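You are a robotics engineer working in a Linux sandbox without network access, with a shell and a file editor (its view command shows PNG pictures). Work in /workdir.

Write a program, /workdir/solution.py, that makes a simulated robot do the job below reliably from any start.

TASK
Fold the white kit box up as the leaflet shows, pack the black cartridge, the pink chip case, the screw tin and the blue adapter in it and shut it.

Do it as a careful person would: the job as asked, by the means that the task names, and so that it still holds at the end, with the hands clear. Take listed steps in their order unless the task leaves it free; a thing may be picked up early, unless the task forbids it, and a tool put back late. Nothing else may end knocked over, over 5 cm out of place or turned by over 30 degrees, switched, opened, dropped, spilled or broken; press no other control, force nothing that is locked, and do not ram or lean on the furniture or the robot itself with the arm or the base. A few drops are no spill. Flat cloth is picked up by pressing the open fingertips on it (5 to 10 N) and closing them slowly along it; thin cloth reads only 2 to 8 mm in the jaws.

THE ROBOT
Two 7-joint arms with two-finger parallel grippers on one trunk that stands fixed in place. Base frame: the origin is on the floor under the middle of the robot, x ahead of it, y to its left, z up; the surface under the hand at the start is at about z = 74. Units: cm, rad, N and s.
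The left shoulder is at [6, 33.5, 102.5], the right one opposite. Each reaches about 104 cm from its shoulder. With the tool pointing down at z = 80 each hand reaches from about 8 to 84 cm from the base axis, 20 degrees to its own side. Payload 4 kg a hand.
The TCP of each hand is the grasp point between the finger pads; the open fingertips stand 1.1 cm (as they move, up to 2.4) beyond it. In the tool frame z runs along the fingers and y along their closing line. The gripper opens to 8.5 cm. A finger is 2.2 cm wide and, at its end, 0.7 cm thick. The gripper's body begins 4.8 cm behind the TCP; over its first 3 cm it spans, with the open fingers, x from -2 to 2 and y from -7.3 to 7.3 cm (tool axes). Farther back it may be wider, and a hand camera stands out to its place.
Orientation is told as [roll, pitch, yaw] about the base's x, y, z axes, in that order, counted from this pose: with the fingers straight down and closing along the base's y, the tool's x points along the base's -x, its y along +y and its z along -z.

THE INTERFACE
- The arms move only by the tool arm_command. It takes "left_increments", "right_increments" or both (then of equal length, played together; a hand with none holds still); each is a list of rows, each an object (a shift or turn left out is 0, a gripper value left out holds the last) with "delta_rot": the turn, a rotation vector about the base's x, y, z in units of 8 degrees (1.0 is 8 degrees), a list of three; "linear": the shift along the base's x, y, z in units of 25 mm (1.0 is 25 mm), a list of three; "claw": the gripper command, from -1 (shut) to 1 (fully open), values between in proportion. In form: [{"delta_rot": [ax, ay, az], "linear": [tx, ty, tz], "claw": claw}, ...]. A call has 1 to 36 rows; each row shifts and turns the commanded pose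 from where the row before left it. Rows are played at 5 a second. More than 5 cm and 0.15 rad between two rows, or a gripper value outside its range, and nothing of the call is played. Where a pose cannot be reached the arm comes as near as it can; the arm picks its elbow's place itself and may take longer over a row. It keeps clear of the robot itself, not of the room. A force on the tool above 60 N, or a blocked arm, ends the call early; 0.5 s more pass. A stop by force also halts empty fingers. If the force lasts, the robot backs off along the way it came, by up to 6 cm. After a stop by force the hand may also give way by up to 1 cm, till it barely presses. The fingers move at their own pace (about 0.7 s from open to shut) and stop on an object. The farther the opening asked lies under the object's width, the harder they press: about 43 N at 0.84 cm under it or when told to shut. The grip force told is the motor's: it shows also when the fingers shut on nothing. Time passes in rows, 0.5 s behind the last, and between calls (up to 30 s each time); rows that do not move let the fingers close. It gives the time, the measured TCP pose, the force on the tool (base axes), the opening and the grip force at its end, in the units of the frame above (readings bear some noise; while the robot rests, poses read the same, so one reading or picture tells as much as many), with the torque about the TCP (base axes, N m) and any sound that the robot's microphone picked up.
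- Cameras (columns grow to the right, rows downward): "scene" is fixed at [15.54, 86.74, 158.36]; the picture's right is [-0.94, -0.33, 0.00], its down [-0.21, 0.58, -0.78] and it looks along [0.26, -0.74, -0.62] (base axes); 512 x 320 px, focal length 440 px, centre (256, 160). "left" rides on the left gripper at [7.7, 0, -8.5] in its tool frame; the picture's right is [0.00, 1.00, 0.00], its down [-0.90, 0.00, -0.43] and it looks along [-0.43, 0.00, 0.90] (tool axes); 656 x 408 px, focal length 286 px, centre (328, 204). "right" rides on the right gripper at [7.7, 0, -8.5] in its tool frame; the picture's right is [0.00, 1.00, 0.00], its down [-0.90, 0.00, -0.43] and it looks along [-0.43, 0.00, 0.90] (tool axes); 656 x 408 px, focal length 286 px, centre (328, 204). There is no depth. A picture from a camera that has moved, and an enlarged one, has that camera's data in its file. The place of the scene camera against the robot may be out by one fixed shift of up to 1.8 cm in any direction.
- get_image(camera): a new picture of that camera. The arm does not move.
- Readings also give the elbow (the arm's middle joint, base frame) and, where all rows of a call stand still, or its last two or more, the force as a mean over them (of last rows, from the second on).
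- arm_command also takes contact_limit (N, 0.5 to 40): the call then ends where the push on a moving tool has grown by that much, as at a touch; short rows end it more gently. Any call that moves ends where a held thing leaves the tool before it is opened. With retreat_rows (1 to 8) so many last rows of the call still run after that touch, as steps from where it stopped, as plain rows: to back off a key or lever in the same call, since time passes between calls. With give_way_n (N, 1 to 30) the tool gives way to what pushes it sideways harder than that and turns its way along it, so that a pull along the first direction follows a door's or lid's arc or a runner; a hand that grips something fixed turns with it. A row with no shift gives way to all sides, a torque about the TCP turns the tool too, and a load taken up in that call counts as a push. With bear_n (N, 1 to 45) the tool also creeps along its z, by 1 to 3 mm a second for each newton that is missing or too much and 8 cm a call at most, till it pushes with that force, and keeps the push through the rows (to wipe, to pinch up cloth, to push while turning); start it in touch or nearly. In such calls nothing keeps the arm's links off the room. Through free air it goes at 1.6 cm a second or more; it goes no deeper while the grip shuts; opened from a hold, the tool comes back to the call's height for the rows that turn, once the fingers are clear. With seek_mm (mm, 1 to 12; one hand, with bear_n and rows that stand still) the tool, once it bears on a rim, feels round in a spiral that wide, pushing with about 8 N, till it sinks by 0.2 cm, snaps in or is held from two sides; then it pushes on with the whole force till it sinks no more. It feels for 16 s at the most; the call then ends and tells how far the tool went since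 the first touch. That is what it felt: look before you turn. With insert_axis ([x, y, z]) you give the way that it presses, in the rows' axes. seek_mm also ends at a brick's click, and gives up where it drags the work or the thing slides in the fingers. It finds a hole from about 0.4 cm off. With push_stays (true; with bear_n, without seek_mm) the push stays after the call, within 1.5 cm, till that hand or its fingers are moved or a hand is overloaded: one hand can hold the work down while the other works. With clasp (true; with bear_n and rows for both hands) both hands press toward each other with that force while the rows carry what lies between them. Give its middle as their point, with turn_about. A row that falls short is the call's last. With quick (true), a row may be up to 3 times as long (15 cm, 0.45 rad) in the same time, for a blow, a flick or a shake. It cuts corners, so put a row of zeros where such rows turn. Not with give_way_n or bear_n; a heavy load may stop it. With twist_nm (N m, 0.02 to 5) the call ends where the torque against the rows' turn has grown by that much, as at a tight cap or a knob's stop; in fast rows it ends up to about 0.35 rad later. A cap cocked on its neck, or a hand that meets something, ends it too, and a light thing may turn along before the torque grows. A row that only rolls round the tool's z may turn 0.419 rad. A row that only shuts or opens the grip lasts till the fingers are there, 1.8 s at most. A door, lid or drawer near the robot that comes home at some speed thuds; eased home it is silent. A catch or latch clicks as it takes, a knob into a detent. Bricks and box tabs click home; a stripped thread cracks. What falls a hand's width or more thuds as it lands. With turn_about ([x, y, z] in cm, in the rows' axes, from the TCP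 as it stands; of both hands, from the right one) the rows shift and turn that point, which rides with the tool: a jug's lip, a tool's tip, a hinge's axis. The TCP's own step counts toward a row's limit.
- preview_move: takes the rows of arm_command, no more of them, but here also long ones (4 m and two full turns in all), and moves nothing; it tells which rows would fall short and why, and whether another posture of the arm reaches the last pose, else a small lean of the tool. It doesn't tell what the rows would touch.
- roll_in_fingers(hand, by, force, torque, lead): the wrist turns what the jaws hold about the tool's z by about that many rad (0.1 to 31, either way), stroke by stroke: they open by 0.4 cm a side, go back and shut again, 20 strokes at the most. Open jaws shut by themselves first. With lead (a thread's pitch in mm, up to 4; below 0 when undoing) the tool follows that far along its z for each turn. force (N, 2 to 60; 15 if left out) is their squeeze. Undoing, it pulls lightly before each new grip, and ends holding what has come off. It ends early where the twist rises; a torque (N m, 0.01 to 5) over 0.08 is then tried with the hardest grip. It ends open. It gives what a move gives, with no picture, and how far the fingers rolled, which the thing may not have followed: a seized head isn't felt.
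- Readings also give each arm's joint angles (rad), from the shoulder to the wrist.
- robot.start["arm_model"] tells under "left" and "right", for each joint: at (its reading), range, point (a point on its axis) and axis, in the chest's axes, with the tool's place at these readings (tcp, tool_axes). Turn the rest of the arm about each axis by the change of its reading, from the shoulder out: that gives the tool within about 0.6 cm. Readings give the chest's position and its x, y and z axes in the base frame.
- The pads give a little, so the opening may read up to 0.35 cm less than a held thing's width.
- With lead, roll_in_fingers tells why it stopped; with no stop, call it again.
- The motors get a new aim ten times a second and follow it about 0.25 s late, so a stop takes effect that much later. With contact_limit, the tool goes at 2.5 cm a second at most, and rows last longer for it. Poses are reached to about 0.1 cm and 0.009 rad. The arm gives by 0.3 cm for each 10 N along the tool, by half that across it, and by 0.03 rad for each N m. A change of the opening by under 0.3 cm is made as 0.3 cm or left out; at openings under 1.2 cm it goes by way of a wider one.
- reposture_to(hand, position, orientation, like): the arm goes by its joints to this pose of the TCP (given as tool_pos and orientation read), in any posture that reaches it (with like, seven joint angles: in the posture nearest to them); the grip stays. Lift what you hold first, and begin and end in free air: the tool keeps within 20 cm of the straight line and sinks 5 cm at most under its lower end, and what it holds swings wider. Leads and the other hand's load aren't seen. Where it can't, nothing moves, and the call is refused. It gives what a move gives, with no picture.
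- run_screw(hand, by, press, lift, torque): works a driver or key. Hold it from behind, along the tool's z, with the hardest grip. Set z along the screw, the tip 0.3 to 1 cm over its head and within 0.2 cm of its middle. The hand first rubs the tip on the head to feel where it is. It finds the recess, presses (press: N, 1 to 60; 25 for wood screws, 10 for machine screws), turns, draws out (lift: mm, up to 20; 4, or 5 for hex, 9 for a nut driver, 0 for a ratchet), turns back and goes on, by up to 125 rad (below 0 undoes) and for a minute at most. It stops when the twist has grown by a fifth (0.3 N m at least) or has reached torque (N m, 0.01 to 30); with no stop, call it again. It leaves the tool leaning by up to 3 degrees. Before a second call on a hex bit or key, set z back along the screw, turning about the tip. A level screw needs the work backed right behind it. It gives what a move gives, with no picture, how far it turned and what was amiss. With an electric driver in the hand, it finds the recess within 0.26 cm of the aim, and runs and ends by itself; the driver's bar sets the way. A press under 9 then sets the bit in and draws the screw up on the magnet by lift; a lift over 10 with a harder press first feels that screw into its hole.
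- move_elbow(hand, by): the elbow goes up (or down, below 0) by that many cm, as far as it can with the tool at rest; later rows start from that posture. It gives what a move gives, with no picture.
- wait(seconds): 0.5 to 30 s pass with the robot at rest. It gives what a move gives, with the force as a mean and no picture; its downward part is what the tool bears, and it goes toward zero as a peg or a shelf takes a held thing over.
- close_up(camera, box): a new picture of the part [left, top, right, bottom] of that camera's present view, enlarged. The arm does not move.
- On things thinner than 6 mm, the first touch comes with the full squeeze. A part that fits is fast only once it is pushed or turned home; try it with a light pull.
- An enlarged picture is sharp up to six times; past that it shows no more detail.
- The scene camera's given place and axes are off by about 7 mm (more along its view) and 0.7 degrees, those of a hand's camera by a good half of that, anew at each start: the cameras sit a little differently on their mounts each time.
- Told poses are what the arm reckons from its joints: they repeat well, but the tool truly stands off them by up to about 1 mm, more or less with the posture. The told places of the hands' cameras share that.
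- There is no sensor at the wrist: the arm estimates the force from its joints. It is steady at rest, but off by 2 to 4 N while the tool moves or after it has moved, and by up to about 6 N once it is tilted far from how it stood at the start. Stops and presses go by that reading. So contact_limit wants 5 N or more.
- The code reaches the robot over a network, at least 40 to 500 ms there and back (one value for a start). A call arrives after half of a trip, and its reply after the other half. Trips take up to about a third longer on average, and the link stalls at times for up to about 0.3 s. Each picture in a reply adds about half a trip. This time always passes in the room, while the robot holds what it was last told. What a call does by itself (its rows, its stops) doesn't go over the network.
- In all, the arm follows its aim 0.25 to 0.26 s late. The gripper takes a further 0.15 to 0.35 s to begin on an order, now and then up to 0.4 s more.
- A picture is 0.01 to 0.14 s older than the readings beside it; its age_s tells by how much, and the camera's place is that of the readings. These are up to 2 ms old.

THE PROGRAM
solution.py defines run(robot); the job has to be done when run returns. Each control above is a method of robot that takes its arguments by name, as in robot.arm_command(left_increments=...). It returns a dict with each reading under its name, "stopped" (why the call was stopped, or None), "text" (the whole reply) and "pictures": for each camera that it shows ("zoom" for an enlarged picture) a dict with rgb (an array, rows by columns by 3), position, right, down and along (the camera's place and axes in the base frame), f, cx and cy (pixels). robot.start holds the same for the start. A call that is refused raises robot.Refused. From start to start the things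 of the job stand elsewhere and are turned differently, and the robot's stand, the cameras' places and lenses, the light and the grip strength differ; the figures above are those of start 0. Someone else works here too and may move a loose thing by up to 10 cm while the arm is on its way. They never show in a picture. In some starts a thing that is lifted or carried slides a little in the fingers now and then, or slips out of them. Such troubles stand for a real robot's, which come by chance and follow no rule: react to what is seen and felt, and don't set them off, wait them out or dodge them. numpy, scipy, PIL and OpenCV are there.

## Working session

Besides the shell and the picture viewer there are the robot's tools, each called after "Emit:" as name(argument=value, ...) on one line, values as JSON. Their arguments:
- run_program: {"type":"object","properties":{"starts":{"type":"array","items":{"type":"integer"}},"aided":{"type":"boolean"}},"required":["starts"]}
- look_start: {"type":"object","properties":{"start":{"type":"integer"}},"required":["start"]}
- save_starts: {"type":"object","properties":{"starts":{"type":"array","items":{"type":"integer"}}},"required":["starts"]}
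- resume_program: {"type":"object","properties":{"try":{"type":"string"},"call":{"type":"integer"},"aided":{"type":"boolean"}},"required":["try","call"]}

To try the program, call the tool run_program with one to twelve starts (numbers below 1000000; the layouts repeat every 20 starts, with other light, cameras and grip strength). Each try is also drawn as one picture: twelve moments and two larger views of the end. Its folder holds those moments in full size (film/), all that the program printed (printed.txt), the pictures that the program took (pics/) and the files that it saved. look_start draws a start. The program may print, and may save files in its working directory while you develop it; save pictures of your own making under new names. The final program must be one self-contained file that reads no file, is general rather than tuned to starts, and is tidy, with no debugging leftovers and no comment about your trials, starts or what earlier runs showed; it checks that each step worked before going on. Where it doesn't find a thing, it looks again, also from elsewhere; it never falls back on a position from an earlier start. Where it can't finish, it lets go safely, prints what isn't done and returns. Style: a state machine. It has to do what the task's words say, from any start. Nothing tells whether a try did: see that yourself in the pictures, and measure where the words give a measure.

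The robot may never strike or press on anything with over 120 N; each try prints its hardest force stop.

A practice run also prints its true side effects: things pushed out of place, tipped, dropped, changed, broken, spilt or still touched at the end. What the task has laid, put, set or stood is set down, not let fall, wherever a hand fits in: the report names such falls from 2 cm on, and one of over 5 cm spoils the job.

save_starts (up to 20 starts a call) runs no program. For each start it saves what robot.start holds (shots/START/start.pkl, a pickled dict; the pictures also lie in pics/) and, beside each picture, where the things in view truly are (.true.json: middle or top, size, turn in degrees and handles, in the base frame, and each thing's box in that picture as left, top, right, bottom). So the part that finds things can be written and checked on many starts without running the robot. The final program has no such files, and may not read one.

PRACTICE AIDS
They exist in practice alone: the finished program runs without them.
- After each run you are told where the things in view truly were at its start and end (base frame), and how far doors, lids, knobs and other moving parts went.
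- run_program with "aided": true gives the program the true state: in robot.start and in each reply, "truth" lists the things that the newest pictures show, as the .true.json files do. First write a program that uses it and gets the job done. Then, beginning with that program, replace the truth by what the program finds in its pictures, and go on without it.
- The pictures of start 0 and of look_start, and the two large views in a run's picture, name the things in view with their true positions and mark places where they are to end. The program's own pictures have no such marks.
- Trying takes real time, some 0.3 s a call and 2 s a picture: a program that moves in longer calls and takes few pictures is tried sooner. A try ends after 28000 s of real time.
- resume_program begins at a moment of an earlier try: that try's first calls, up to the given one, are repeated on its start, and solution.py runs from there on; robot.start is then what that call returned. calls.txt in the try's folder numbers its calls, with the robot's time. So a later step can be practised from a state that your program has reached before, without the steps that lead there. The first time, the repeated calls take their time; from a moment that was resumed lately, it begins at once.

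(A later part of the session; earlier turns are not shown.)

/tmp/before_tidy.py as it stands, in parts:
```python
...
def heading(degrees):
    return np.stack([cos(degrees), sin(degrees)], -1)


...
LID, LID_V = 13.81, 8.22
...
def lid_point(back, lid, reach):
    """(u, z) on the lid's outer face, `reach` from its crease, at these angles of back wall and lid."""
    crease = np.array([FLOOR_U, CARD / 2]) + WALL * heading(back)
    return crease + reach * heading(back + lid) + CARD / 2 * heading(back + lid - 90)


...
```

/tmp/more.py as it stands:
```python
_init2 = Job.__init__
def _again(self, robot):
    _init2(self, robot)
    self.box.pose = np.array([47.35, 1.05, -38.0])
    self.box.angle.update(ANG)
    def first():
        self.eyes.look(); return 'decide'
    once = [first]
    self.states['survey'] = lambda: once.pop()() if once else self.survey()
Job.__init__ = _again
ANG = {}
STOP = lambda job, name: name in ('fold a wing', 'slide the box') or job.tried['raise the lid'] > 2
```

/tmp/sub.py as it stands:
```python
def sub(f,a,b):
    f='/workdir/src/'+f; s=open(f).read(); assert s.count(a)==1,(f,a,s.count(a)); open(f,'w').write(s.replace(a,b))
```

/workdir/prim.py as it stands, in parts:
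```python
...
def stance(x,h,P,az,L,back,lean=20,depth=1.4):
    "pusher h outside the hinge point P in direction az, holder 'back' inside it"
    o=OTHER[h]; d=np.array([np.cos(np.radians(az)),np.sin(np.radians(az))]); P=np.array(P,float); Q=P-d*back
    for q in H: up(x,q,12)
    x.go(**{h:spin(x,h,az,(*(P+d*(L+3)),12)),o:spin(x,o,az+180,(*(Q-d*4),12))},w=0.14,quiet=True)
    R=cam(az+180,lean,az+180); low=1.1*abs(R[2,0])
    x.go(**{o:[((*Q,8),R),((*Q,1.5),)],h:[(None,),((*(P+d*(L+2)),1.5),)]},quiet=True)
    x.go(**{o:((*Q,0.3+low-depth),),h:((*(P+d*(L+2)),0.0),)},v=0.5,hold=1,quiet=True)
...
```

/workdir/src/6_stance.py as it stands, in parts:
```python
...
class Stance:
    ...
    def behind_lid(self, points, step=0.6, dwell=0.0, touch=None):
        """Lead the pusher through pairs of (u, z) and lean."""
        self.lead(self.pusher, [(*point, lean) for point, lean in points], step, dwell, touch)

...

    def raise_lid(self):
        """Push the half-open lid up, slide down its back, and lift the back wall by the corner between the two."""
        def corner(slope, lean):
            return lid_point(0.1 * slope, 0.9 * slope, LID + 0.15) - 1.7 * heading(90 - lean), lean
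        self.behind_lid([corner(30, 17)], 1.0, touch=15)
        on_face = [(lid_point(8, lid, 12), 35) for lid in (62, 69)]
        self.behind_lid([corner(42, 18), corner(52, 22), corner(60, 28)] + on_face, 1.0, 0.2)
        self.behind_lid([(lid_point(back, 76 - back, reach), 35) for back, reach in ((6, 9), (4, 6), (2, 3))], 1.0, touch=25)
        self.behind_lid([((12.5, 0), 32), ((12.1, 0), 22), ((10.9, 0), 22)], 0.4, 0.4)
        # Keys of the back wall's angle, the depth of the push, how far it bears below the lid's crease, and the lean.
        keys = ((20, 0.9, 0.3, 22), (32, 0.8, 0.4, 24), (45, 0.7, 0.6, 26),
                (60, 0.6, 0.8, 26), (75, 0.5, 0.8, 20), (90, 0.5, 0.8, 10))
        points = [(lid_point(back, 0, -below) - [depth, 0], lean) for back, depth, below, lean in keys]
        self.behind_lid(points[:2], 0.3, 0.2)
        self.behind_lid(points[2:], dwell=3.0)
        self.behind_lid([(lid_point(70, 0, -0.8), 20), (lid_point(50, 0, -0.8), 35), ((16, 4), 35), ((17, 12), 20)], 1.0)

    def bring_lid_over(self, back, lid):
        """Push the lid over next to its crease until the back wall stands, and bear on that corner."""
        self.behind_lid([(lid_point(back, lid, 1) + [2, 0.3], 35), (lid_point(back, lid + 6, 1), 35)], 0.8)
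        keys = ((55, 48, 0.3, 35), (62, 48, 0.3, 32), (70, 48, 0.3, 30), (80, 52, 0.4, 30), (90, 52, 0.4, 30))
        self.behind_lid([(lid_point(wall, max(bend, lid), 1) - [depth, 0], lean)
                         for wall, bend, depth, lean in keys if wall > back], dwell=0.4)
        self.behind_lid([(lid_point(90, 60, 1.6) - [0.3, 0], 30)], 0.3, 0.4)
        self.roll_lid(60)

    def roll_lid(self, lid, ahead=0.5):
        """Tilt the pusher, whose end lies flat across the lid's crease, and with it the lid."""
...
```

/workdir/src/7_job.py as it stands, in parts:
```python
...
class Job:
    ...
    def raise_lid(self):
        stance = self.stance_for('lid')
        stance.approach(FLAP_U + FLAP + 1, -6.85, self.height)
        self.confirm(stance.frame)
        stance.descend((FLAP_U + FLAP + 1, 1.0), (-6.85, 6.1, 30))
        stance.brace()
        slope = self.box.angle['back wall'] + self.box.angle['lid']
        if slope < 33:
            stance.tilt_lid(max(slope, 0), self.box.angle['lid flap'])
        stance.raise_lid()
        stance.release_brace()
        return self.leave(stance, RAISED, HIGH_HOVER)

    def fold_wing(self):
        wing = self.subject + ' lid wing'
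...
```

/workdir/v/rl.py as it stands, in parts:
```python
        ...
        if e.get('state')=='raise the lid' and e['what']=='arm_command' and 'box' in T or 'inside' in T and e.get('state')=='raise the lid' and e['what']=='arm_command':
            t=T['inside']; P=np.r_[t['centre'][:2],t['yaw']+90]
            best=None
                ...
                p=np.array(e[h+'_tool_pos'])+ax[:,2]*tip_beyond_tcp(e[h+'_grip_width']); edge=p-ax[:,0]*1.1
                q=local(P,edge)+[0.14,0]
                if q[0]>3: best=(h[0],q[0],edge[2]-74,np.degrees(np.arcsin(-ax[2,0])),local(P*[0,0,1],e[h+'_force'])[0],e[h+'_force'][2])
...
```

```bash
cd /workdir; sed -i "s/t=T\['inside'\]; P=np.r_\[t\['centre'\]\[:2\],t\['yaw'\]+90\]/t=T['box']; P=np.r_[t['centre'][:2],t['yaw']+90]/; s/q=local(P,edge)+\[0.14,0\]/q=local(P,edge)/" v/rl.py; python3 v/rl.py '078_*' '079_*' '081_*' '086_*' '087_*'; sed -n 1,200p lsim.py | cut -c1-220 | head -120
```

```text
078_start60 r(12.2 1.22 0N) B6 L72 | r(11.8 1.08 19N) B12 L79 | r(11.9 1.19 -0N) B13 L77 t1 | l(12.2 1.20 2N) B7 L70 | l(11.4 0.81 16N) B16 L76 | l(10.8 1.91 19N) B30 L60 t1 | l(7.5 3.29 9N) B91 L43 t1
078_start61 r(12.3 1.13 2N) B7 L70 | r(11.7 0.83 17N) B9 L81 | r(11.3 2.07 19N) B28 L61 | r(7.5 3.35 7N) B91 L40 t1 | r(12.1 1.12 3N) B20 L57 | r(11.0 0.80 12N) B25 L67 | r(9.2 2.03 3N) B57 L50 | r(7.4 3.63 10N) B91 L50 t3
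078_start62 l(12.3 1.15 2N) B6 L71 | l(11.7 1.08 17N) B12 L79 | l(11.2 2.23 19N) B31 L59 | l(7.4 3.59 6N) B91 L41 t1
078_start63 l(12.4 1.21 0N) B7 L70 | l(11.7 0.98 14N) B11 L79 | l(11.1 2.18 17N) B30 L60 | l(7.4 4.40 6N) B91 L42
078_start65 r(12.5 1.13 2N) B7 L69 | r(11.6 0.98 13N) B12 L79 | r(10.9 2.44 15N) B35 L54 | r(7.5 3.58 6N) B91 L40
078_start66 
078_start67 r(12.2 1.13 0N) B8 L70 | r(11.7 1.02 15N) B10 L81 | r(9.6 2.00 2N) B50 L42 | r(7.4 3.62 7N) B91 L42 t2
078_start68 l(12.3 1.33 -3N) B7 L70 | l(11.8 1.15 12N) B11 L80 | l(11.2 2.67 13N) B33 L56 | l(7.3 4.43 1N) B91 L45
078_start69 
078_start70 r(12.2 1.21 0N) B7 L71 | r(11.7 0.89 17N) B10 L81 | r(12.0 1.07 -0N) B10 L79 t1 | r(12.2 1.22 1N) B6 L72 | r(11.4 0.84 17N) B14 L77 | r(11.0 1.76 20N) B24 L65 t1 | r(7.5 3.36 6N) B91 L44
079_start60 r(12.5 3.12 3N) B6 L70 | r(11.8 0.88 13N) B10 L81 | r(11.3 2.14 16N) B29 L60 | r(7.5 3.47 6N) B91 L43 t1
079_start61 r(12.3 3.17 6N) B6 L73 | r(11.8 0.93 15N) B8 L82 | r(11.3 2.21 19N) B26 L63 | r(7.4 4.39 9N) B91 L46
079_start65 r(12.5 3.07 3N) B5 L72 | r(11.8 0.95 16N) B10 L81 | r(11.3 2.15 18N) B28 L62 | r(7.5 3.54 8N) B91 L43 t1
079_start66 l(12.5 3.19 2N) B6 L69 | l(11.7 0.80 15N) B10 L80 | l(11.2 2.06 16N) B29 L60 | l(7.5 3.59 2N) B91 L42
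079_start68 r(12.4 3.03 3N) B6 L70 | r(11.8 0.78 15N) B7 L83 | r(11.3 1.96 17N) B27 L62 | r(7.4 3.29 7N) B91 L44 t1
079_start69 r(12.4 3.27 4N) B6 L72 | r(11.7 1.05 15N) B10 L81 | r(11.2 2.56 18N) B32 L58 | r(7.5 4.38 8N) B91 L44
079_start70 r(12.3 3.17 5N) B6 L74 | r(11.8 0.95 15N) B8 L83 | r(11.4 2.36 20N) B28 L62 | r(7.4 4.45 7N) B91 L47
081_start64 l(12.4 3.20 3N) B6 L72 | l(11.8 1.15 16N) B11 L80 | l(11.1 2.64 18N) B32 L57 | l(7.4 4.39 9N) B91 L44
081_start71 r(12.3 3.26 4N) B6 L73 | r(11.6 1.12 17N) B10 L81 | r(11.1 2.72 17N) B33 L56 | r(7.4 4.43 8N) B91 L46
081_start72 l(12.4 3.15 7N) B7 L71 | l(11.5 0.78 18N) B13 L78 | l(11.2 1.92 24N) B23 L65 t1 | l(7.5 3.48 10N) B91 L42
081_start73 r(12.5 3.38 5N) B6 L70 | r(11.7 1.21 15N) B11 L80 | r(11.1 2.73 15N) B33 L57 | r(7.4 4.41 7N) B91 L47
081_start74 l(12.3 3.21 6N) B6 L74 | l(11.8 0.95 18N) B7 L84 | l(11.2 2.54 18N) B29 L68 | l(7.2 4.61 8N) B91 L67
081_start75 l(12.5 3.14 6N) B6 L70 | l(11.8 0.80 13N) B7 L83 | l(11.3 2.10 16N) B28 L61 | l(7.5 3.38 7N) B91 L44 t1
081_start76 r(12.5 3.28 2N) B5 L71 | r(11.7 1.08 13N) B11 L79 | r(10.9 2.43 9N) B37 L52 | r(7.5 3.73 7N) B91 L43 t1
081_start77 r(12.4 3.22 3N) B6 L72 | r(11.7 1.05 14N) B10 L80 | r(11.1 2.54 16N) B32 L57 | r(7.4 3.70 8N) B91 L42 t2 | r(8.1 3.33 1N) B81 L42
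081_start78 l(12.3 3.17 3N) B6 L72 | l(11.8 0.80 15N) B6 L84 | l(11.4 2.10 19N) B24 L65 | l(7.4 4.40 8N) B91 L46
081_start79 r(12.4 3.26 5N) B6 L72 | r(11.8 1.04 15N) B10 L81 | r(11.1 2.30 16N) B32 L58 | r(7.4 3.73 8N) B91 L42 t1
086_start108 r(12.3 3.21 3N) B5 L78 | r(11.9 0.93 16N) B6 L85 | r(11.5 2.26 19N) B24 L80 | r(7.3 4.66 5N) B88 L71
087_start108 r(12.2 3.13 4N) B4 L79 | r(11.9 0.89 15N) B4 L87 | r(11.4 2.30 19N) B23 L85 | r(8.1 4.16 12N) B28 L122 | r(12.2 2.98 1N) B10 L73 | r(11.3 0.78 8N) B20 L73 | r(11.0 1.86 16N) B24 L72 t3 | r(7.4 3.37 9N) B90 L64 t7
"""My own rough model of the blank and two floating grippers, built from measurements."""
import mujoco, numpy as np, sys, cv2, copy
from scipy.spatial.transform import Rotation as Ro
from scipy.spatial import ConvexHull
R0=np.diag([-1.,1,-1])
def mir(P): return [(u,-v) for u,v in P]
def sym(P): return P+mir(P)[::-1]
# name: parent, hinge point, axis, outlines (flat coords), crease length
PAN={'box':(None,(0,0),None,[sym([(7.41,8.65),(-6.45,8.65)]),sym([(-6.45,2.95),(-7.41,2.95)]),[(-6.45,6.7),(-6.45,8.65),(-7.41,8.65),(-7.41,6.7)],[(-6.45,-6.7),(-6.45,-8.65),(-7.41,-8.65),(-7.41,-6.7)],sym([(-6.98,8.65),
 'front wall':('box',(-7.41,0),(0,1),[sym([(-7.41,8.65),(-8.0,8.9),(-11.85,8.9)])],17.3),
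 'wall top':('front wall',(-11.71,0),(0,1),[sym([(-11.71,8.45),(-12.4,8.45)])],16.9),
 'inner wall':('wall top',(-12.4,0),(0,1),[sym([(-12.4,8.45),(-16.55,8.2)]),[(-16.5,3.05),(-16.85,3.2),(-16.85,6.4),(-16.5,6.55)],mir([(-16.5,3.05),(-16.85,3.2),(-16.85,6.4),(-16.5,6.55)])],16.9),
 'back wall':('box',(7.41,0),(0,-1),[sym([(7.41,8.72),(11.85,8.72)])],17.3),
 'lid':('back wall',(11.7,0),(0,-1),[sym([(11.7,8.33),(25.6,8.33)])],16.6),
 'lid flap':('lid',(25.51,0),(0,-1),[sym([(25.51,7.8),(28.95,6.6)])],15.6)}
for n,s in (('left',1),('right',-1)):
    m=(lambda P:P) if s>0 else mir
    PAN[n+' side']=('box',(0,8.65*s),(s,0),[m([(-7.2,8.65),(7.2,8.65),(7.2,13.0),(-7.2,13.0)])],14.4)
    PAN[n+' front ear']=(n+' side',(-7.06,10.85*s),(0,1),[m([(-7.06,9.0),(-12.7,9.0),(-12.7,11.85),(-10.7,12.85),(-7.06,12.85)])],3.85)
    PAN[n+' back ear']=(n+' side',(7.06,10.85*s),(0,-1),[m([(7.06,9.0),(12.15,9.0),(12.15,11.85),(10.15,12.85),(7.06,12.85)])],3.85)
    PAN[n+' lid wing']=('lid',(18.6,8.22*s),(s,0),[m([(12.35,8.22),(12.5,8.95),(13.1,9.75),(14.0,10.5),(16.3,11.72),(23.55,11.72),(24.95,8.22)])],12.6)
def f(a): return ' '.join(f'{x:.6f}' for x in np.ravel(a))
def circ(y,z,r,n=8): return [(y+r*np.cos(a),z+r*np.sin(a)) for a in np.arange(n)*2*np.pi/n]
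def prism(P,w): return [(x,y,z) for y,z in P for x in (-w,w)]
def cyl(r,z0,z1): return [(x,y,z) for x,y in circ(0,0,r,12) for z in (z0,z1)]
def cube(lo,hi): return [(x,y,z) for x in (lo[0],hi[0]) for y in (lo[1],hi[1]) for z in (lo[2],hi[2])]
ITEMS={'black cartridge':(4.6,5.8,1.8),'pink chip case':(3.8,5.6,2.0),'screw tin':(4.4,4.4,2.1),'blue adapter':(3.4,5.4,1.7)}
class Refused(Exception): pass
class Sim:
    Refused=Refused
    def __init__(s,box=(43,0,0),items=None,mu=0.45,my=0.011,keep=0.56,err=(0,0,0)):
        s.mesh={}; s.my=my; s.keep=keep; s.err=np.array(err,float)
        def geom(name,V,kind):
            s.mesh[name]=np.array(V,float)/100
            return f'<geom name="{name}" type="mesh" mesh="{name}" class="{kind}"/>'
        def panel(n):
            par,h,ax,out,L=PAN[n]; h=np.array(h,float)
            g=''.join(geom(f'{n}|{i}',[(u-h[0],v-h[1],z) for u,v in P for z in (-.15,.15)],'card') for i,P in enumerate(out))
            k=''.join(panel(c) for c in PAN if PAN[c][0]==n)
            if par is None: return f'<body name="{n}" pos="{box[0]/100} {box[1]/100} .7415" euler="0 0 {np.radians(box[2])}"><joint type="free" damping="1e-4" armature="2e-5"/>{g}{k}</body>'
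            return f'<body name="{n}" pos="{f((h-PAN[par][1])/100)} 0"><joint name="{n}" axis="{ax[0]} {ax[1]} 0" damping="{L*1.5e-4}" armature="2e-5"/>{g}{k}</body>'
        W=panel('box'); eq=''; act=''; exc=''
        for h,p in (('left',(52,15,101)),('right',(49,-23,103))):
            g=geom(h+' palm',prism([(1.5,-4.8),(-1.5,-4.8),(4,-7.8),(-4,-7.8)],1.4)+cyl(3.75,-9.6,-14),h)+geom(h+' wrist',cyl(4.3,-14,-34),h)+geom(h+' plug',cube((-5.3,-1.6,-12),(-3,1.6,-8.3)),h)+geom(h+' camera',cube((6
            for sg,t in ((1,'a'),(-1,'b')):
                M=lambda P:[(sg*y,z) for y,z in P]; n=h+t; J=lambda q,d:f'<joint name="{n}{q}" axis="{sg*d} 0 0" armature="1e-3" damping=".02"/>'
                g+=f'<body pos="0 {sg*.0132} -.0775">{J("0",1)}'+geom(n+' link',prism(M(circ(0,0,.6)+circ(1.9,2.2,.6)),1.9)+prism(M(circ(3.7,4.4,.6)),1.4),h)
                g+=f'<body pos="0 {sg*.037} .044">{J("1",-1)}'+geom(n+' back',prism(M([(-.1,3.85),(.35,3.85),(.5,3.4)]+circ(0,0,.55)+circ(1.8,-.65,.5)),.72),h)+geom(n+' pad',prism(M([(-.76,.7),(-.12,.7),(-.12,4.45),(-.76
                g+=f'<body pos="0 {sg*.0306} -.0835">{J("2",1)}'+geom(n+' driver',prism(M(circ(0,0,.8)+circ(3.15,-.37,.5)+circ(2.5,1,.5)),.55),h)+f'<body pos="0 {sg*.0315} -.0037">{J("3",-1)}'+geom(n+' coupler',prism(M(c
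                for q,c in (('1',1),('2',.93),('3',.2)): eq+=f'<joint joint1="{n}{q}" joint2="{n}0" polycoef="0 {c} 0 0 0"/>'
            eq+=f'<joint joint1="{h}b0" joint2="{h}a0"/>'; act+=f'<position joint="{h}a0" kp="100" kv="2" forcerange="-4.5 4.5"/>'
            W+=f'<body name="{h}" pos="{f(np.array(p)/100)}" quat="0 0 1 0"><freejoint name="{h}"/><inertial pos="0 0 0" mass="2" diaginertia=".02 .02 .02"/>{g}</body>'
        for n,(u,v,a) in (items or {}).items():
            d=np.array(ITEMS[n])/2
            W+=f'<body name="{n}" pos="{u/100} {v/100} {.7401+d[2]/100}" euler="0 0 {np.radians(a)}"><freejoint/>'+geom(n,cyl(d[0],-d[2],d[2]) if 'tin' in n else cube(-d,d),'item')+'</body>'
        xml=f'''<mujoco><compiler angle="radian"/><option timestep=".002" integrator="implicitfast" cone="elliptic" impratio="10"/><default><geom solref=".005 1" solimp=".99 .999 .0005" friction="{mu}"/><equality solref=
        <default class="card"><geom density="150" contype="1" conaffinity="7"/></default><default class="item"><geom density="700" contype="1" conaffinity="7"/></default>
        <default class="left"><geom density="10" contype="2" conaffinity="5" friction=".6"/><default class="leftpad"><geom friction=".75"/></default></default><default class="right"><geom density="10" contype="4" conaffi
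        <asset>{''.join(f'<mesh name="{n}" vertex="{f(V)}"/>' for n,V in s.mesh.items())}</asset><worldbody><geom name="table" type="plane" size="2 2 1" pos="0 0 .74" contype="1" conaffinity="7"/>{W}</worldbody><equality
        s.m=m=mujoco.MjModel.from_xml_string(xml); s.d=d=mujoco.MjData(m); mujoco.mj_forward(m,d)
        s.hn=[n for n in PAN if PAN[n][0]]; s.ji=np.array([m.joint(n).id for n in s.hn]); s.qi=m.jnt_qposadr[s.ji]; s.L=np.array([PAN[n][4] for n in s.hn])
        s.set=np.zeros(len(s.hn)); s.mx=np.zeros(len(s.hn)); s.t=0
        s.cmd={h:[d.body(h).xpos.copy()*100,R0.copy(),1.] for h in ('left','right')}; s.aim=copy.deepcopy(s.cmd); s.F={h:np.zeros(6) for h in s.cmd}; s.touch={}
        s.crease(); s.start=s.reply()
    def crease(s):
        q=np.degrees(s.d.qpos[s.qi]); s.mx=np.maximum(s.mx,abs(q)); g=lambda a:np.maximum(.3*a,s.keep*(a-11))
        s.set=np.maximum(s.set,np.where(q>0,g(abs(q)),-1e9)); dl=np.maximum(4,s.mx-g(s.mx)); s.set=np.minimum(s.set,q+np.maximum(dl*.6,3))
        s.m.jnt_stiffness[s.ji]=s.my*s.L/np.radians(dl); s.m.qpos_spring[s.qi]=np.radians(s.set)
    def step(s,T,to=None):
        n=int(round(T/.01)); a0=copy.deepcopy(s.aim); to=to or s.aim; m,d=s.m,s.d
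        rv={h:Ro.from_matrix(to[h][1]@a0[h][1].T).as_rotvec() for h in a0}
        for k in range(1,n+1):
            s.crease()
            for i,h in enumerate(a0):
                t=k/n; p=a0[h][0]+(to[h][0]-a0[h][0])*t; R=Ro.from_rotvec(rv[h]*t).as_matrix()@a0[h][1]; c=a0[h][2]+(to[h][2]-a0[h][2])*t
                s.aim[h]=[p,R,c]; b=d.body(h); Q=b.xmat.reshape(3,3); j=m.jnt_dofadr[m.joint(h).id]
                e=(p+s.err)/100-b.xpos; F=e*np.array([1400,1400,2400]); Tq=30*Ro.from_matrix(R@Q.T).as_rotvec(); s.F[h]=-np.r_[F,Tq]
                d.xfrc_applied[b.id]=np.r_[F+[0,0,9.81*m.body_subtreemass[b.id]]-80*(d.qvel[j:j+3]-(to[h][0]-a0[h][0])/100/T),Tq-1.2*(Q@d.qvel[j+3:j+6]-rv[h]/T)]
                d.ctrl[i]=np.arctan2(3.7,4.4)-np.arcsin((4.26*(c+1)/2-.56)/5.75)
            mujoco.mj_step(m,d,5)
            if k%5==0:
                w=np.zeros(6)
                for i in range(d.ncon):
                    a,b=sorted(m.geom(g).name.split('|')[0] for g in d.contact[i].geom)
                    if 'table' in (a,b) and not ('pad' in a or 'camera' in a or 'coupler' in a or 'vision' in a): continue
                    mujoco.mj_contactForce(m,d,i,w)
                    if w[0]>.2: s.touch[a+'/'+b]=max(s.touch.get(a+'/'+b,0),w[0])
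        s.t+=T
    def reply(s,stop=None):
        r={'stopped':stop,'text':'','clock':s.t,'pictures':{}}; d=s.d
        for h in s.cmd:
            b=d.body(h); r[h+'_tool_pos']=list(b.xpos*100-s.err); r[h+'_orientation']=list(Ro.from_matrix(b.xmat.reshape(3,3)@R0).as_euler('xyz')); r[h+'_force']=list(s.F[h][:3]); r[h+'_torque']=list(s.F[h][3:])
            r[h+'_grip_width']=round(max(0,2*(.56+5.75*np.sin(np.arctan2(3.7,4.4)-d.joint(h+'a0').qpos[0]))),2)
        T=[{'name':'white kit box '+n,'now':float(np.degrees(d.qpos[q]))} for n,q in zip(s.hn,s.qi)]
        for n in ['box']+[n for n in ITEMS if n in s.mesh]:
            b=d.body(n); R=b.xmat.reshape(3,3); T.append({'name':'white kit box' if n=='box' else n,'centre':list(b.xpos*100),'yaw':np.degrees(np.arctan2(R[1,0],R[0,0]))-90*(n=='box'),'tilt':int(np.degrees(np.arccos(min(
        r['truth']=T; return r
    def arm_command(s,left_increments=None,right_increments=None,contact_limit=None,**k):
        rows={h:r for h,r in (('left',left_increments),('right',right_increments)) if r}; stop=None; F0=copy.deepcopy(s.F)
        for i in range(len(next(iter(rows.values())))):
            for h,r in rows.items():
                r=r[i]; c=s.cmd[h]; s.cmd[h]=[c[0]+2.5*np.array(r.get('linear',[0,0,0])),Ro.from_rotvec(np.radians(8)*np.array(r.get('delta_rot',[0,0,0]),float)).as_matrix()@c[1],r.get('claw',c[2])]
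            s.step(.2,copy.deepcopy(s.cmd))
            if any(np.linalg.norm(s.F[h][:3])>60 or (contact_limit and np.linalg.norm((s.F[h]-F0[h])[:3])>contact_limit) for h in rows):
                stop='force'
                for h in rows: s.cmd[h][0]=s.d.body(h).xpos*100-s.err; s.aim[h][0]=s.cmd[h][0].copy()
                break
        s.step(.3); return s.reply(stop)
    def save(s,n):
        import pickle; pickle.dump((s.d.qpos.copy(),s.set,s.mx,s.cmd,s.aim),open(f'/tmp/{n}.pk','wb'))
    def load(s,n):
        import pickle; s.d.qpos[:],s.set,s.mx,s.cmd,s.aim=pickle.load(open(f'/tmp/{n}.pk','rb')); mujoco.mj_forward(s.m,s.d); s.step(.1); s.start=s.reply()
    def wait(s,seconds): s.step(min(seconds,2)); return s.reply()
    def contacts(s):
        t=s.touch; s.touch={}; return ' '.join(f'{k}:{v:.0f}' for k,v in t.items() if v>(25 if any(q in k for q in (' pad','a back','b back')) else 4 if not any(q in k for q in ('coupler','link','palm','camera','plug','v
    def draw(s,az,el,c=None,k=13,size=(440,360)):
        c=s.d.body('box').xpos*100+[0,0,5] if c is None else np.array(c); az,el=np.radians([az,el])
        e=np.array([np.cos(az)*np.cos(el),np.sin(az)*np.cos(el),np.sin(el)]); r=np.array([-np.sin(az),np.cos(az),0]); u=np.cross(e,r)
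        im=np.full((size[1],size[0],3),(120,160,200),'u1'); Z=np.full(im.shape[:2],-1e9); yy,xx=np.mgrid[:size[1],:size[0]]
        for gi,(n,V) in enumerate(s.mesh.items()):
```

```bash
cd /workdir; cat v/resm.py
python3 - <<'E'
exec(open('/tmp/sub.py').read())
s=open('/workdir/src/6_stance.py').read()
a=s.index("    def raise_lid(self):"); b=s.index("    def bring_lid_over")
new='''    def raise_lid(self):
        """Push the half-open lid up and slide down its back to the table."""
        def corner(slope, lean):
            return lid_point(0.1 * slope, 0.9 * slope, LID + 0.15) - 1.7 * heading(90 - lean), lean
        self.behind_lid([corner(30, 17)], 1.0, touch=15)
        on_face = [(lid_point(8, lid, 12), 35) for lid in (62, 69)]
        self.behind_lid([corner(42, 18), corner(52, 22), corner(60, 28)] + on_face, 1.0, 0.2)
        self.behind_lid([(lid_point(back, 76 - back, reach), 35) for back, reach in ((6, 9), (4, 6), (2, 3))], 1.0, touch=25)
        self.behind_lid([((12.5, 0), 32), ((12.1, 0), 22)], 0.4)

    def lift_back_wall(self):
        """Take the lid's foot up by friction and let it come back: there is then room under it for the fingertip."""
        def foot(back, depth):
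            return lid_point(back, 90 - back, 0.35) - [depth, 0], 22
        self.behind_lid([((11.0, 0), 22)], 0.4, 0.4)
        self.behind_lid([foot(15, 0.8), foot(25, 0.7), foot(35, 0.55), foot(46, 0.45)], 0.3, 1.6)
        self.behind_lid([foot(36, -0.1), foot(24, -0.8), ((12.3, 0), 22)], 0.5, 0.2)

    def raise_back_wall(self):
        """Stand the back wall up, with the finger's face under the corner between it and the lid."""
        def under(back, depth, lean):
            return lid_point(back, 0, 0) - 0.8 * heading(90 - lean) - [depth, 0], lean
        self.behind_lid([((10.7, 0), 22), under(32, 0.6, 24)], 0.3, 0.2)
        self.behind_lid([under(45, 0.6, 26), under(60, 0.6, 26), under(75, 0.45, 20), under(90, 0.36, 10)], dwell=3.0)
        self.behind_lid([(lid_point(70, 0, -0.8), 20), (lid_point(50, 0, -0.8), 35), ((16, 4), 35), ((17, 12), 20)], 1.0)

'''
open('/workdir/src/6_stance.py','w').write(s[:a]+new+s[b:])
sub('7_job.py','''        stance.raise_lid()
''','''        stance.raise_lid()
        if self.box.angle['back wall'] < 16:
            stance.lift_back_wall()
        stance.raise_back_wall()
''')
E
python3 v/res.py 086_start108 180 /tmp/more.py
```

```text
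"""resm.py more.py 'STATE' RUN...: dev solution that resumes any of these runs at the first STATE (or RUN:CALL); prints the calls"""
import sys,pickle,subprocess,os,re,numpy as np
f=lambda d:{k:np.round(v,4).tolist() for k,v in d.items()}
S=[]
for run in sys.argv[3:]:
    if ':' in run: run,call=run.split(':'); call=int(call)
    else: call=int(re.search(r'== '+sys.argv[2]+r'.*#(\d+)',open(f'/workdir/runs/{run}/log.txt').read()).group(1))
    L=pickle.load(open(f'/workdir/runs/{run}/log.pkl','rb'))
    e=[e for e in L if e['what'].startswith('eyes.') and e['call']>=call][0]
    r=[x for x in L if 'left_tool_pos' in x and x['call']<=call][-1]
    S.append(dict(key=list(r['left_tool_pos'])+list(r['right_tool_pos']),pose=np.round(e['pose'],3).tolist(),angle=f(e['angle']),parts=f(e['parts']),mounts=f(e['mounts']),wood=f(e['wood']),front=float([x for x in L if x['what']=='eyes.look'][0]['pose'][0]-19)))
    print(run,call)
src=f'''
_init = Job.__init__
def _resumed(self, robot):
    _init(self, robot)
    r = self.arms.reading
    e = min({S}, key=lambda e: length(np.r_[r['left_tool_pos'], r['right_tool_pos']] - e['key']))
    self.box.pose = np.array(e['pose']); self.box.angle = e['angle']
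    self.parts.update({{k: np.array(v) for k, v in e['parts'].items()}})
    for h, m in e['mounts'].items(): self.eyes.mounts[h][:] = m
    self.eyes.wood.update(e['wood'])
    t = self.eyes.table; t.front = e['front']; t.taken = lambda p: np.zeros(p.shape[:-1], bool)
    first = [globals().get('FIRST', 'decide')]
    self.states['survey'] = lambda: first.pop() if first and first[0] != 'survey' else self.survey()
Job.__init__ = _resumed
'''+open(sys.argv[1]).read()
open('/tmp/extra.py','w').write(src); subprocess.run(['/workdir/build','dev','/tmp/extra.py'],env=dict(os.environ,V='0'))
```

Emit:
resume_program(try="084_start108", call=182, aided=true)

```text
start 108: the program ran to its end; ended at 471 s after 27 calls; force stops 0; side effects: none; picture: runs/088_start108/film.png
truly, at the start (base frame, cm): white kit box middle [53.6, -8.6, 74.1], turned -110.0 degrees; black cartridge middle [52.4, 17.5, 74.9], turned -164.0 degrees; white kit box inside top [53.8, -8.6, 74.3], turned -110.0 degrees; pink chip case middle [72.5, 21.5, 75.0], turned -19.0 degrees; screw tin middle [62.7, -30.9, 75.0], turned -146.0 degrees; blue adapter middle [46.8, -35.5, 74.8], turned 154.0 degrees; fire button middle [47.5, -44.5, 75.4], turned -90.0 degrees; joystick cover middle [59.5, -48.0, 76.3], turned -88.0 degrees; fire button middle [47.5, -50.9, 75.4], turned -90.0 degrees; white kit box right back ear middle [58.8, -22.0, 74.1], turned to 0.0 degrees (shut 90.0, open 0.0); white kit box right side middle [49.9, -18.7, 74.1], turned to 0.0 degrees (shut 90.0, open 0.0); joystick ball middle [45.5, -57.5, 75.6], turned -90.0 degrees; white kit box left front ear middle [48.2, 5.0, 74.1], turned to -0.0 degrees (shut 90.0, open 0.0); white kit box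 right lid wing middle [68.0, -24.4, 74.1], turned to 0.0 degrees (shut 90.0, open 0.0); white kit box right front ear middle [40.7, -15.3, 74.1], turned to -0.0 degrees (shut 90.0, open 0.0); white kit box inner wall middle [40.0, -3.5, 74.1], turned to 0.0 degrees (shut 90.0, open 0.0)
truly, at the end (base frame, cm): white kit box middle [46.5, 1.8, 74.1], turned -128.0 degrees; black cartridge middle [52.4, 17.5, 74.9], turned -164.0 degrees; white kit box inside top [46.6, 1.7, 74.3], turned -128.0 degrees; pink chip case middle [72.5, 21.5, 75.0], turned -19.0 degrees; screw tin middle [62.7, -30.9, 75.0], turned -146.0 degrees; blue adapter middle [46.8, -35.5, 74.8], turned 154.0 degrees; white kit box lid flap middle [54.0, -4.0, 92.5], turned to 31.3 degrees (shut 90.0, open 0.0); white kit box wall top middle [40.9, 6.1, 78.5], turned to 87.4 degrees (shut 90.0, open 0.0); white kit box inner wall middle [41.2, 5.9, 76.4], turned to 91.7 degrees (shut 90.0, open 0.0); white kit box front wall middle [40.6, 6.3, 76.3], turned to 89.3 degrees (shut 90.0, open 0.0); white kit box lid middle [54.7, -4.6, 84.2], turned to 43.9 degrees (shut 90.0, open 0.0); white kit box left side middle [51.8, 8.6, 76.3], turned to 89.0 degrees (shut 90.0, open 0.0); white kit box right side middle [41.2, -5.1, 76.3], turned to 89.0 degrees (shut 90.0, open 0.0); white kit box left lid wing middle [60.7, 3.2, 84.4], turned to 0.3 degrees (shut 90.0, open 0.0); white kit box right lid wing middle [48.7, -12.4, 84.4], turned to 0.2 degrees (shut 90.0, open 0.0); white kit box left back ear middle [56.1, 2.3, 76.3], turned to 85.4 degrees (shut 90.0, open 0.0)
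truly, parts that move: white kit box right back ear turns from 90 (shut) to 0 (open) degrees: 0 at the start, 0 to 79.2 on the way, 79.2 at the end; white kit box right side turns from 90 (shut) to 0 (open) degrees: 0 at the start, 0 to 89.4 on the way, 89 at the end; white kit box left front ear turns from 90 (shut) to 0 (open) degrees: -0 at the start, -0 to -0 on the way, -0 at the end; white kit box right lid wing turns from 90 (shut) to 0 (open) degrees: 0 at the start, 0 to 0.2 on the way, 0.2 at the end; white kit box right front ear turns from 90 (shut) to 0 (open) degrees: -0 at the start, -0 to -0 on the way, -0 at the end; white kit box inner wall turns from 90 (shut) to 0 (open) degrees: 0 at the start, 0 to 91.7 on the way, 91.7 at the end; white kit box lid flap turns from 90 (shut) to 0 (open) degrees: 24.7 at the start, 24.7 to 52 on the way, 31.3 at the end; white kit box lid turns from 90 (shut) to 0 (open) degrees: -0 at the start, -0 to 82.4 on the way, 43.9 at the end
calls 27 clock 470.2
```

```bash
cd /workdir; d=$(ls -d runs/088_*); cut -c1-200 $d/log.txt | tail -22; python3 v/rl.py '088_*'
```

```text
#7 L[-7.8 -0.0 5.51|2 2 0] R[31.0 -0.0 1.07|-2 -1 1] 
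#8 L[-7.5 -0.0 4.35|-8 2 22] 
#9 R[29.1 -0.0 1.55|8 1 3]  fp=52
#10 R[13.4 -0.0 16.13|1 1 2|j7 -78]  B=9 L=76 fp=36
#11 R[12.8 -0.0 16.12|3 1 0|j7 -78]  L=80
#12 R[26.9 -0.0 9.12|-1 -0 0]  B=0 L=38 fp=32
#13 R[24.3 -0.1 5.30|-2 2 -0] 
#14 R[15.3 -0.0 11.80|1 -0 -2|j7 -60]  B=8 L=71
#15 R[13.6 -0.0 2.44|2 -1 2]  B=5 L=74
#16 R[13.2 0.1 0.40|4 -1 1]  B=7 L=82
#17 R[13.2 0.0 0.54|14 1 2] 
#18 R[11.4 0.0 3.13|5 -0 1]  B=54 L=47
#19 R[13.2 -0.0 0.44|0 -0 5]  B=32 L=54
#20 R[11.2 0.0 1.07|0 2 -3]  B=45 L=46
#21 R[8.8 0.0 3.48|10 -1 -1]  B=91 box(46.5 1.8 0.5 y-38 t3)
#22 R[17.9 0.0 11.56|-1 1 -1|j7 -63]  B=47 L=44 box(46.5 1.8 0.1 y-38)
#23 L[-12.6 0.0 7.97|1 1 -1] 
#24 L[-12.6 0.1 12.07|2 1 1|j7 134] R[17.9 0.1 11.97|-0 1 -1|j7 -63] 
#25 L[-8.0 -0.0 22.05|1 2 -0|w8.51 0N|j7 145] R[30.8 -0.2 21.95|-1 1 1|w8.51 0N|j7 -57] 
#26 get_image  bl=85
   ~look #27 8.2s q0.83 box(46.5 2.0 -37.5) B=44/46 L=42/44 blue(47.0 -35.5 62) sight bl,sc,bl,
== slide the box [ 46.5   2.  -23.5] #27 t=470
088_start108 r(12.4 3.07 2N) B5 L74 | r(11.9 0.82 4N) B7 L82 | r(11.9 0.93 14N) B8 L82 | r(10.2 3.53 5N) B54 L47 | r(12.0 0.85 0N) B32 L54 | r(9.9 1.51 0N) B45 L46 | r(7.4 3.65 10N) B91 L45 t3
```

```bash
cd /workdir; grep -B4 -A1 "passed its limit" runs/079_*/log.txt runs/081_*/log.txt | grep -v '^--' | sed 's#runs/##; s#/log.txt##' | cut -c1-190; echo; sed -n '221,290p' runs/086_start108/log.txt | cut -c1-150 | grep -v "get_image" | awk 'NR<=30 || /==|~look/'
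```

```text
079_start61-   ~look #42 0.3s q0.78 box(48.0 2.2 -34.9) sight 
079_start61-#43 L[0.2 0.7 0.69|-9 1 29] R[-0.1 -14.5 -0.02|0 -2 1] 
079_start61-#44 L[0.2 0.7 0.69|-9 5 29] R[-0.0 -14.0 0.01|1 -16 7] 
079_start61-#45 L[0.3 0.8 0.67|-9 10 29] R[-0.0 -13.9 0.03|-0 -31 15] 
079_start61:#46 L[0.6 0.8 0.76|2 0 0] R[-0.0 -13.5 0.04|0 1 -1]  box(48.8 2.7 0.1 y-36)   ! ['stopped in row 4 (left hand): the force on the tool passed its limit at 60 N (the readings are f
079_start61:!!  a move was stopped (stopped in row 4 (left hand): the force on the tool passed its limit at 60 N (the readings are from after the stop); the commanded pose is now the measure
079_start61-== survey right #46 t=92
081_start73-#116 L[-3.9 0.0 1.07|16 -3 1] R[5.0 0.2 0.59|-14 -8 38]  F=88 T=97 I=61
081_start73-#117 L[-4.0 0.2 1.20|23 -3 0] R[5.1 0.3 0.57|-17 -7 38]  I=63
081_start73-#118 L[-4.5 0.2 1.40|25 0 7] R[5.4 0.4 0.60|-17 -6 37]  T=82 I=84
081_start73-#119 L[-4.8 0.2 1.40|29 1 11] R[5.6 0.5 0.61|-17 -6 38]  T=75 I=95
081_start73:#120 L[-5.5 0.3 1.14|-0 0 0] R[5.8 0.5 0.68|0 -3 1]  T=79 I=100 box(49.1 -5.9 0.1 y-9)   ! ['stopped in row 5 (right hand): the force on the tool passed its limit at 60 N (the re
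081_start73:!!  a move was stopped (stopped in row 5 (right hand): the force on the tool passed its limit at 60 N (the readings are from after the stop); the commanded pose is now the measur
081_start73-== survey None #120 t=264
081_start77-#176 R[13.6 -0.1 2.60|3 2 3]  B=6 L=72
081_start77-#177 R[13.1 -0.1 0.66|14 3 3]  B=10 L=80
081_start77-#178 R[12.4 -0.2 2.12|16 0 7]  bl=83 br=84 B=32 L=57
081_start77-#179 R[8.7 -0.2 3.53|8 -1 -3]  bl=90 br=90 B=91 L=42 box(41.4 -3.1 0.4 y-28 t2)
081_start77:#180 R[9.1 -0.3 3.07|1 2 0]  B=81 box(41.2 -2.9 0.2 y-27)   ! ['stopped in row 3 (left hand): the force on the tool passed its limit at 60 N (the readings are from after the stop
081_start77:!!  a move was stopped (stopped in row 3 (left hand): the force on the tool passed its limit at 60 N (the readings are from after the stop); the commanded pose is now the measure
081_start77-== survey None #180 t=404

== fold a wing right #245 t=570
#246 L[-0.1 0.7 22.02|1 1 0|j7 -105] R[11.0 -11.1 21.94|-0 -0 -1|w5.08 0N|j7 26] 
   ~look #248 10.1s q0.85 box(46.9 2.4 -21.8) B=45/43 L=44/46 sight sc,bl,
#249 L[-0.1 0.6 5.45|4 2 -0] R[10.6 -11.1 21.51|0 1 1|w5.08 0N|j7 38] 
#250 L[-0.2 0.6 1.34|3 2 1] R[10.6 -11.1 17.51|-0 -0 1|w5.08 0N|j7 37] 
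#251 L[-0.1 0.6 0.68|-4 4 26] 
   ~look #253 0.3s q0.70 box(47.0 2.3 -21.8) sight 
#254 R[10.6 -10.6 12.55|-2 1 2|w5.08 0N|j7 35] 
#255 R[10.4 -10.5 12.61|-1 2 0|w5.08 0N|j7 35] 
#256 R[10.4 -10.5 12.56|0 1 1|w3.47 0N|j7 35] 
#257 R[10.4 -10.6 12.60|-0 1 1|w0.28 38N|j7 35] 
#258 R[8.3 -7.7 12.70|3 -2 1|w0.28 38N|j7 -86]  wr=108 fp=28 box(47.0 2.3 0.1 y-22)
#259 R[8.3 -7.7 12.71|3 -2 1|w0.28 38N|j7 -86] 
#260 R[8.4 -9.2 12.73|2 1 3|w0.28 37N|j7 -47]  B=46 wr=66
#261 R[8.2 -9.2 12.61|1 1 1|w2.81 0N|j7 -46]  wr=61
#262 R[4.9 -10.6 16.60|1 0 -0|w2.81 0N|j7 -48] 
#263 R[11.3 -12.8 12.58|-1 -0 1|w3.52 0N|j7 63] 
#264 R[10.6 -10.2 12.58|-1 -1 0|w3.52 0N|j7 61] 
#265 R[9.9 -8.9 12.62|-1 -5 -1|w3.56 0N|j7 60]  wr=85
#266 R[9.4 -8.6 12.58|-1 -4 -1|w2.76 1N|j7 59]  wr=96
#267 R[9.1 -7.8 12.53|0 -8 0|w2.76 0N|j7 54]  B=48 wr=116
#268 R[9.2 -5.9 12.67|1 -0 1|w3.47 1N|j7 39]  B=45 wr=69
#269 R[9.8 -5.9 12.67|0 -1 0|w1.31 3N|j7 39]  wr=52
#270 R[9.3 -5.9 12.62|1 1 -0|w2.81 0N|j7 39] 
#271 R[8.6 -6.0 12.61|-0 0 3|w5.2 0N|j7 39] 
#272 R[8.5 -11.6 12.60|-0 0 0|w5.2 0N|j7 44] 
#273 L[-0.3 0.6 12.00|4 1 0|j7 -79] 
#274 L[-0.3 0.6 22.00|2 1 -1|w8.51 0N|j7 -107] R[10.8 -11.2 22.01|0 2 0|w8.51 0N|j7 34] 
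   ~look #276 2.1s q0.75 box(47.1 2.3 -21.8) wr=59/53 sight bl,
== fold a wing right #276 t=646
   ~look #279 10.9s q0.85 box(47.1 2.3 -21.6) L=46/46 sight sc,bl,
   ~look #284 0.4s q0.70 box(47.3 2.3 -21.8) sight 
   ~look #298 2.1s q0.82 box(47.3 2.2 -21.4) wr=77/76 sight bl,
== fold a wing right #298 t=693
   ~look #301 11.1s q0.87 box(47.3 2.2 -21.4) fp=28/28 sight sc,bl,
   ~look #306 0.4s q0.71 box(47.4 2.2 -21.6) sight 
   ~look #320 2.0s q0.79 box(47.4 2.2 -21.4) wr=94/94 sight bl,
== slide the box [ 47.4   2.2 -42.4] #320 t=739
```

```bash
cd /workdir; python3 - <<'E'
exec(open('/tmp/sub.py').read())
sub('6_stance.py',"lid_point(back, 0, 0) - 0.8 * heading(90 - lean)","lid_point(back, 0, 0) - 1.05 * heading(90 - lean)")
E
V=0 ./build dev
```

```text
(no output)
```

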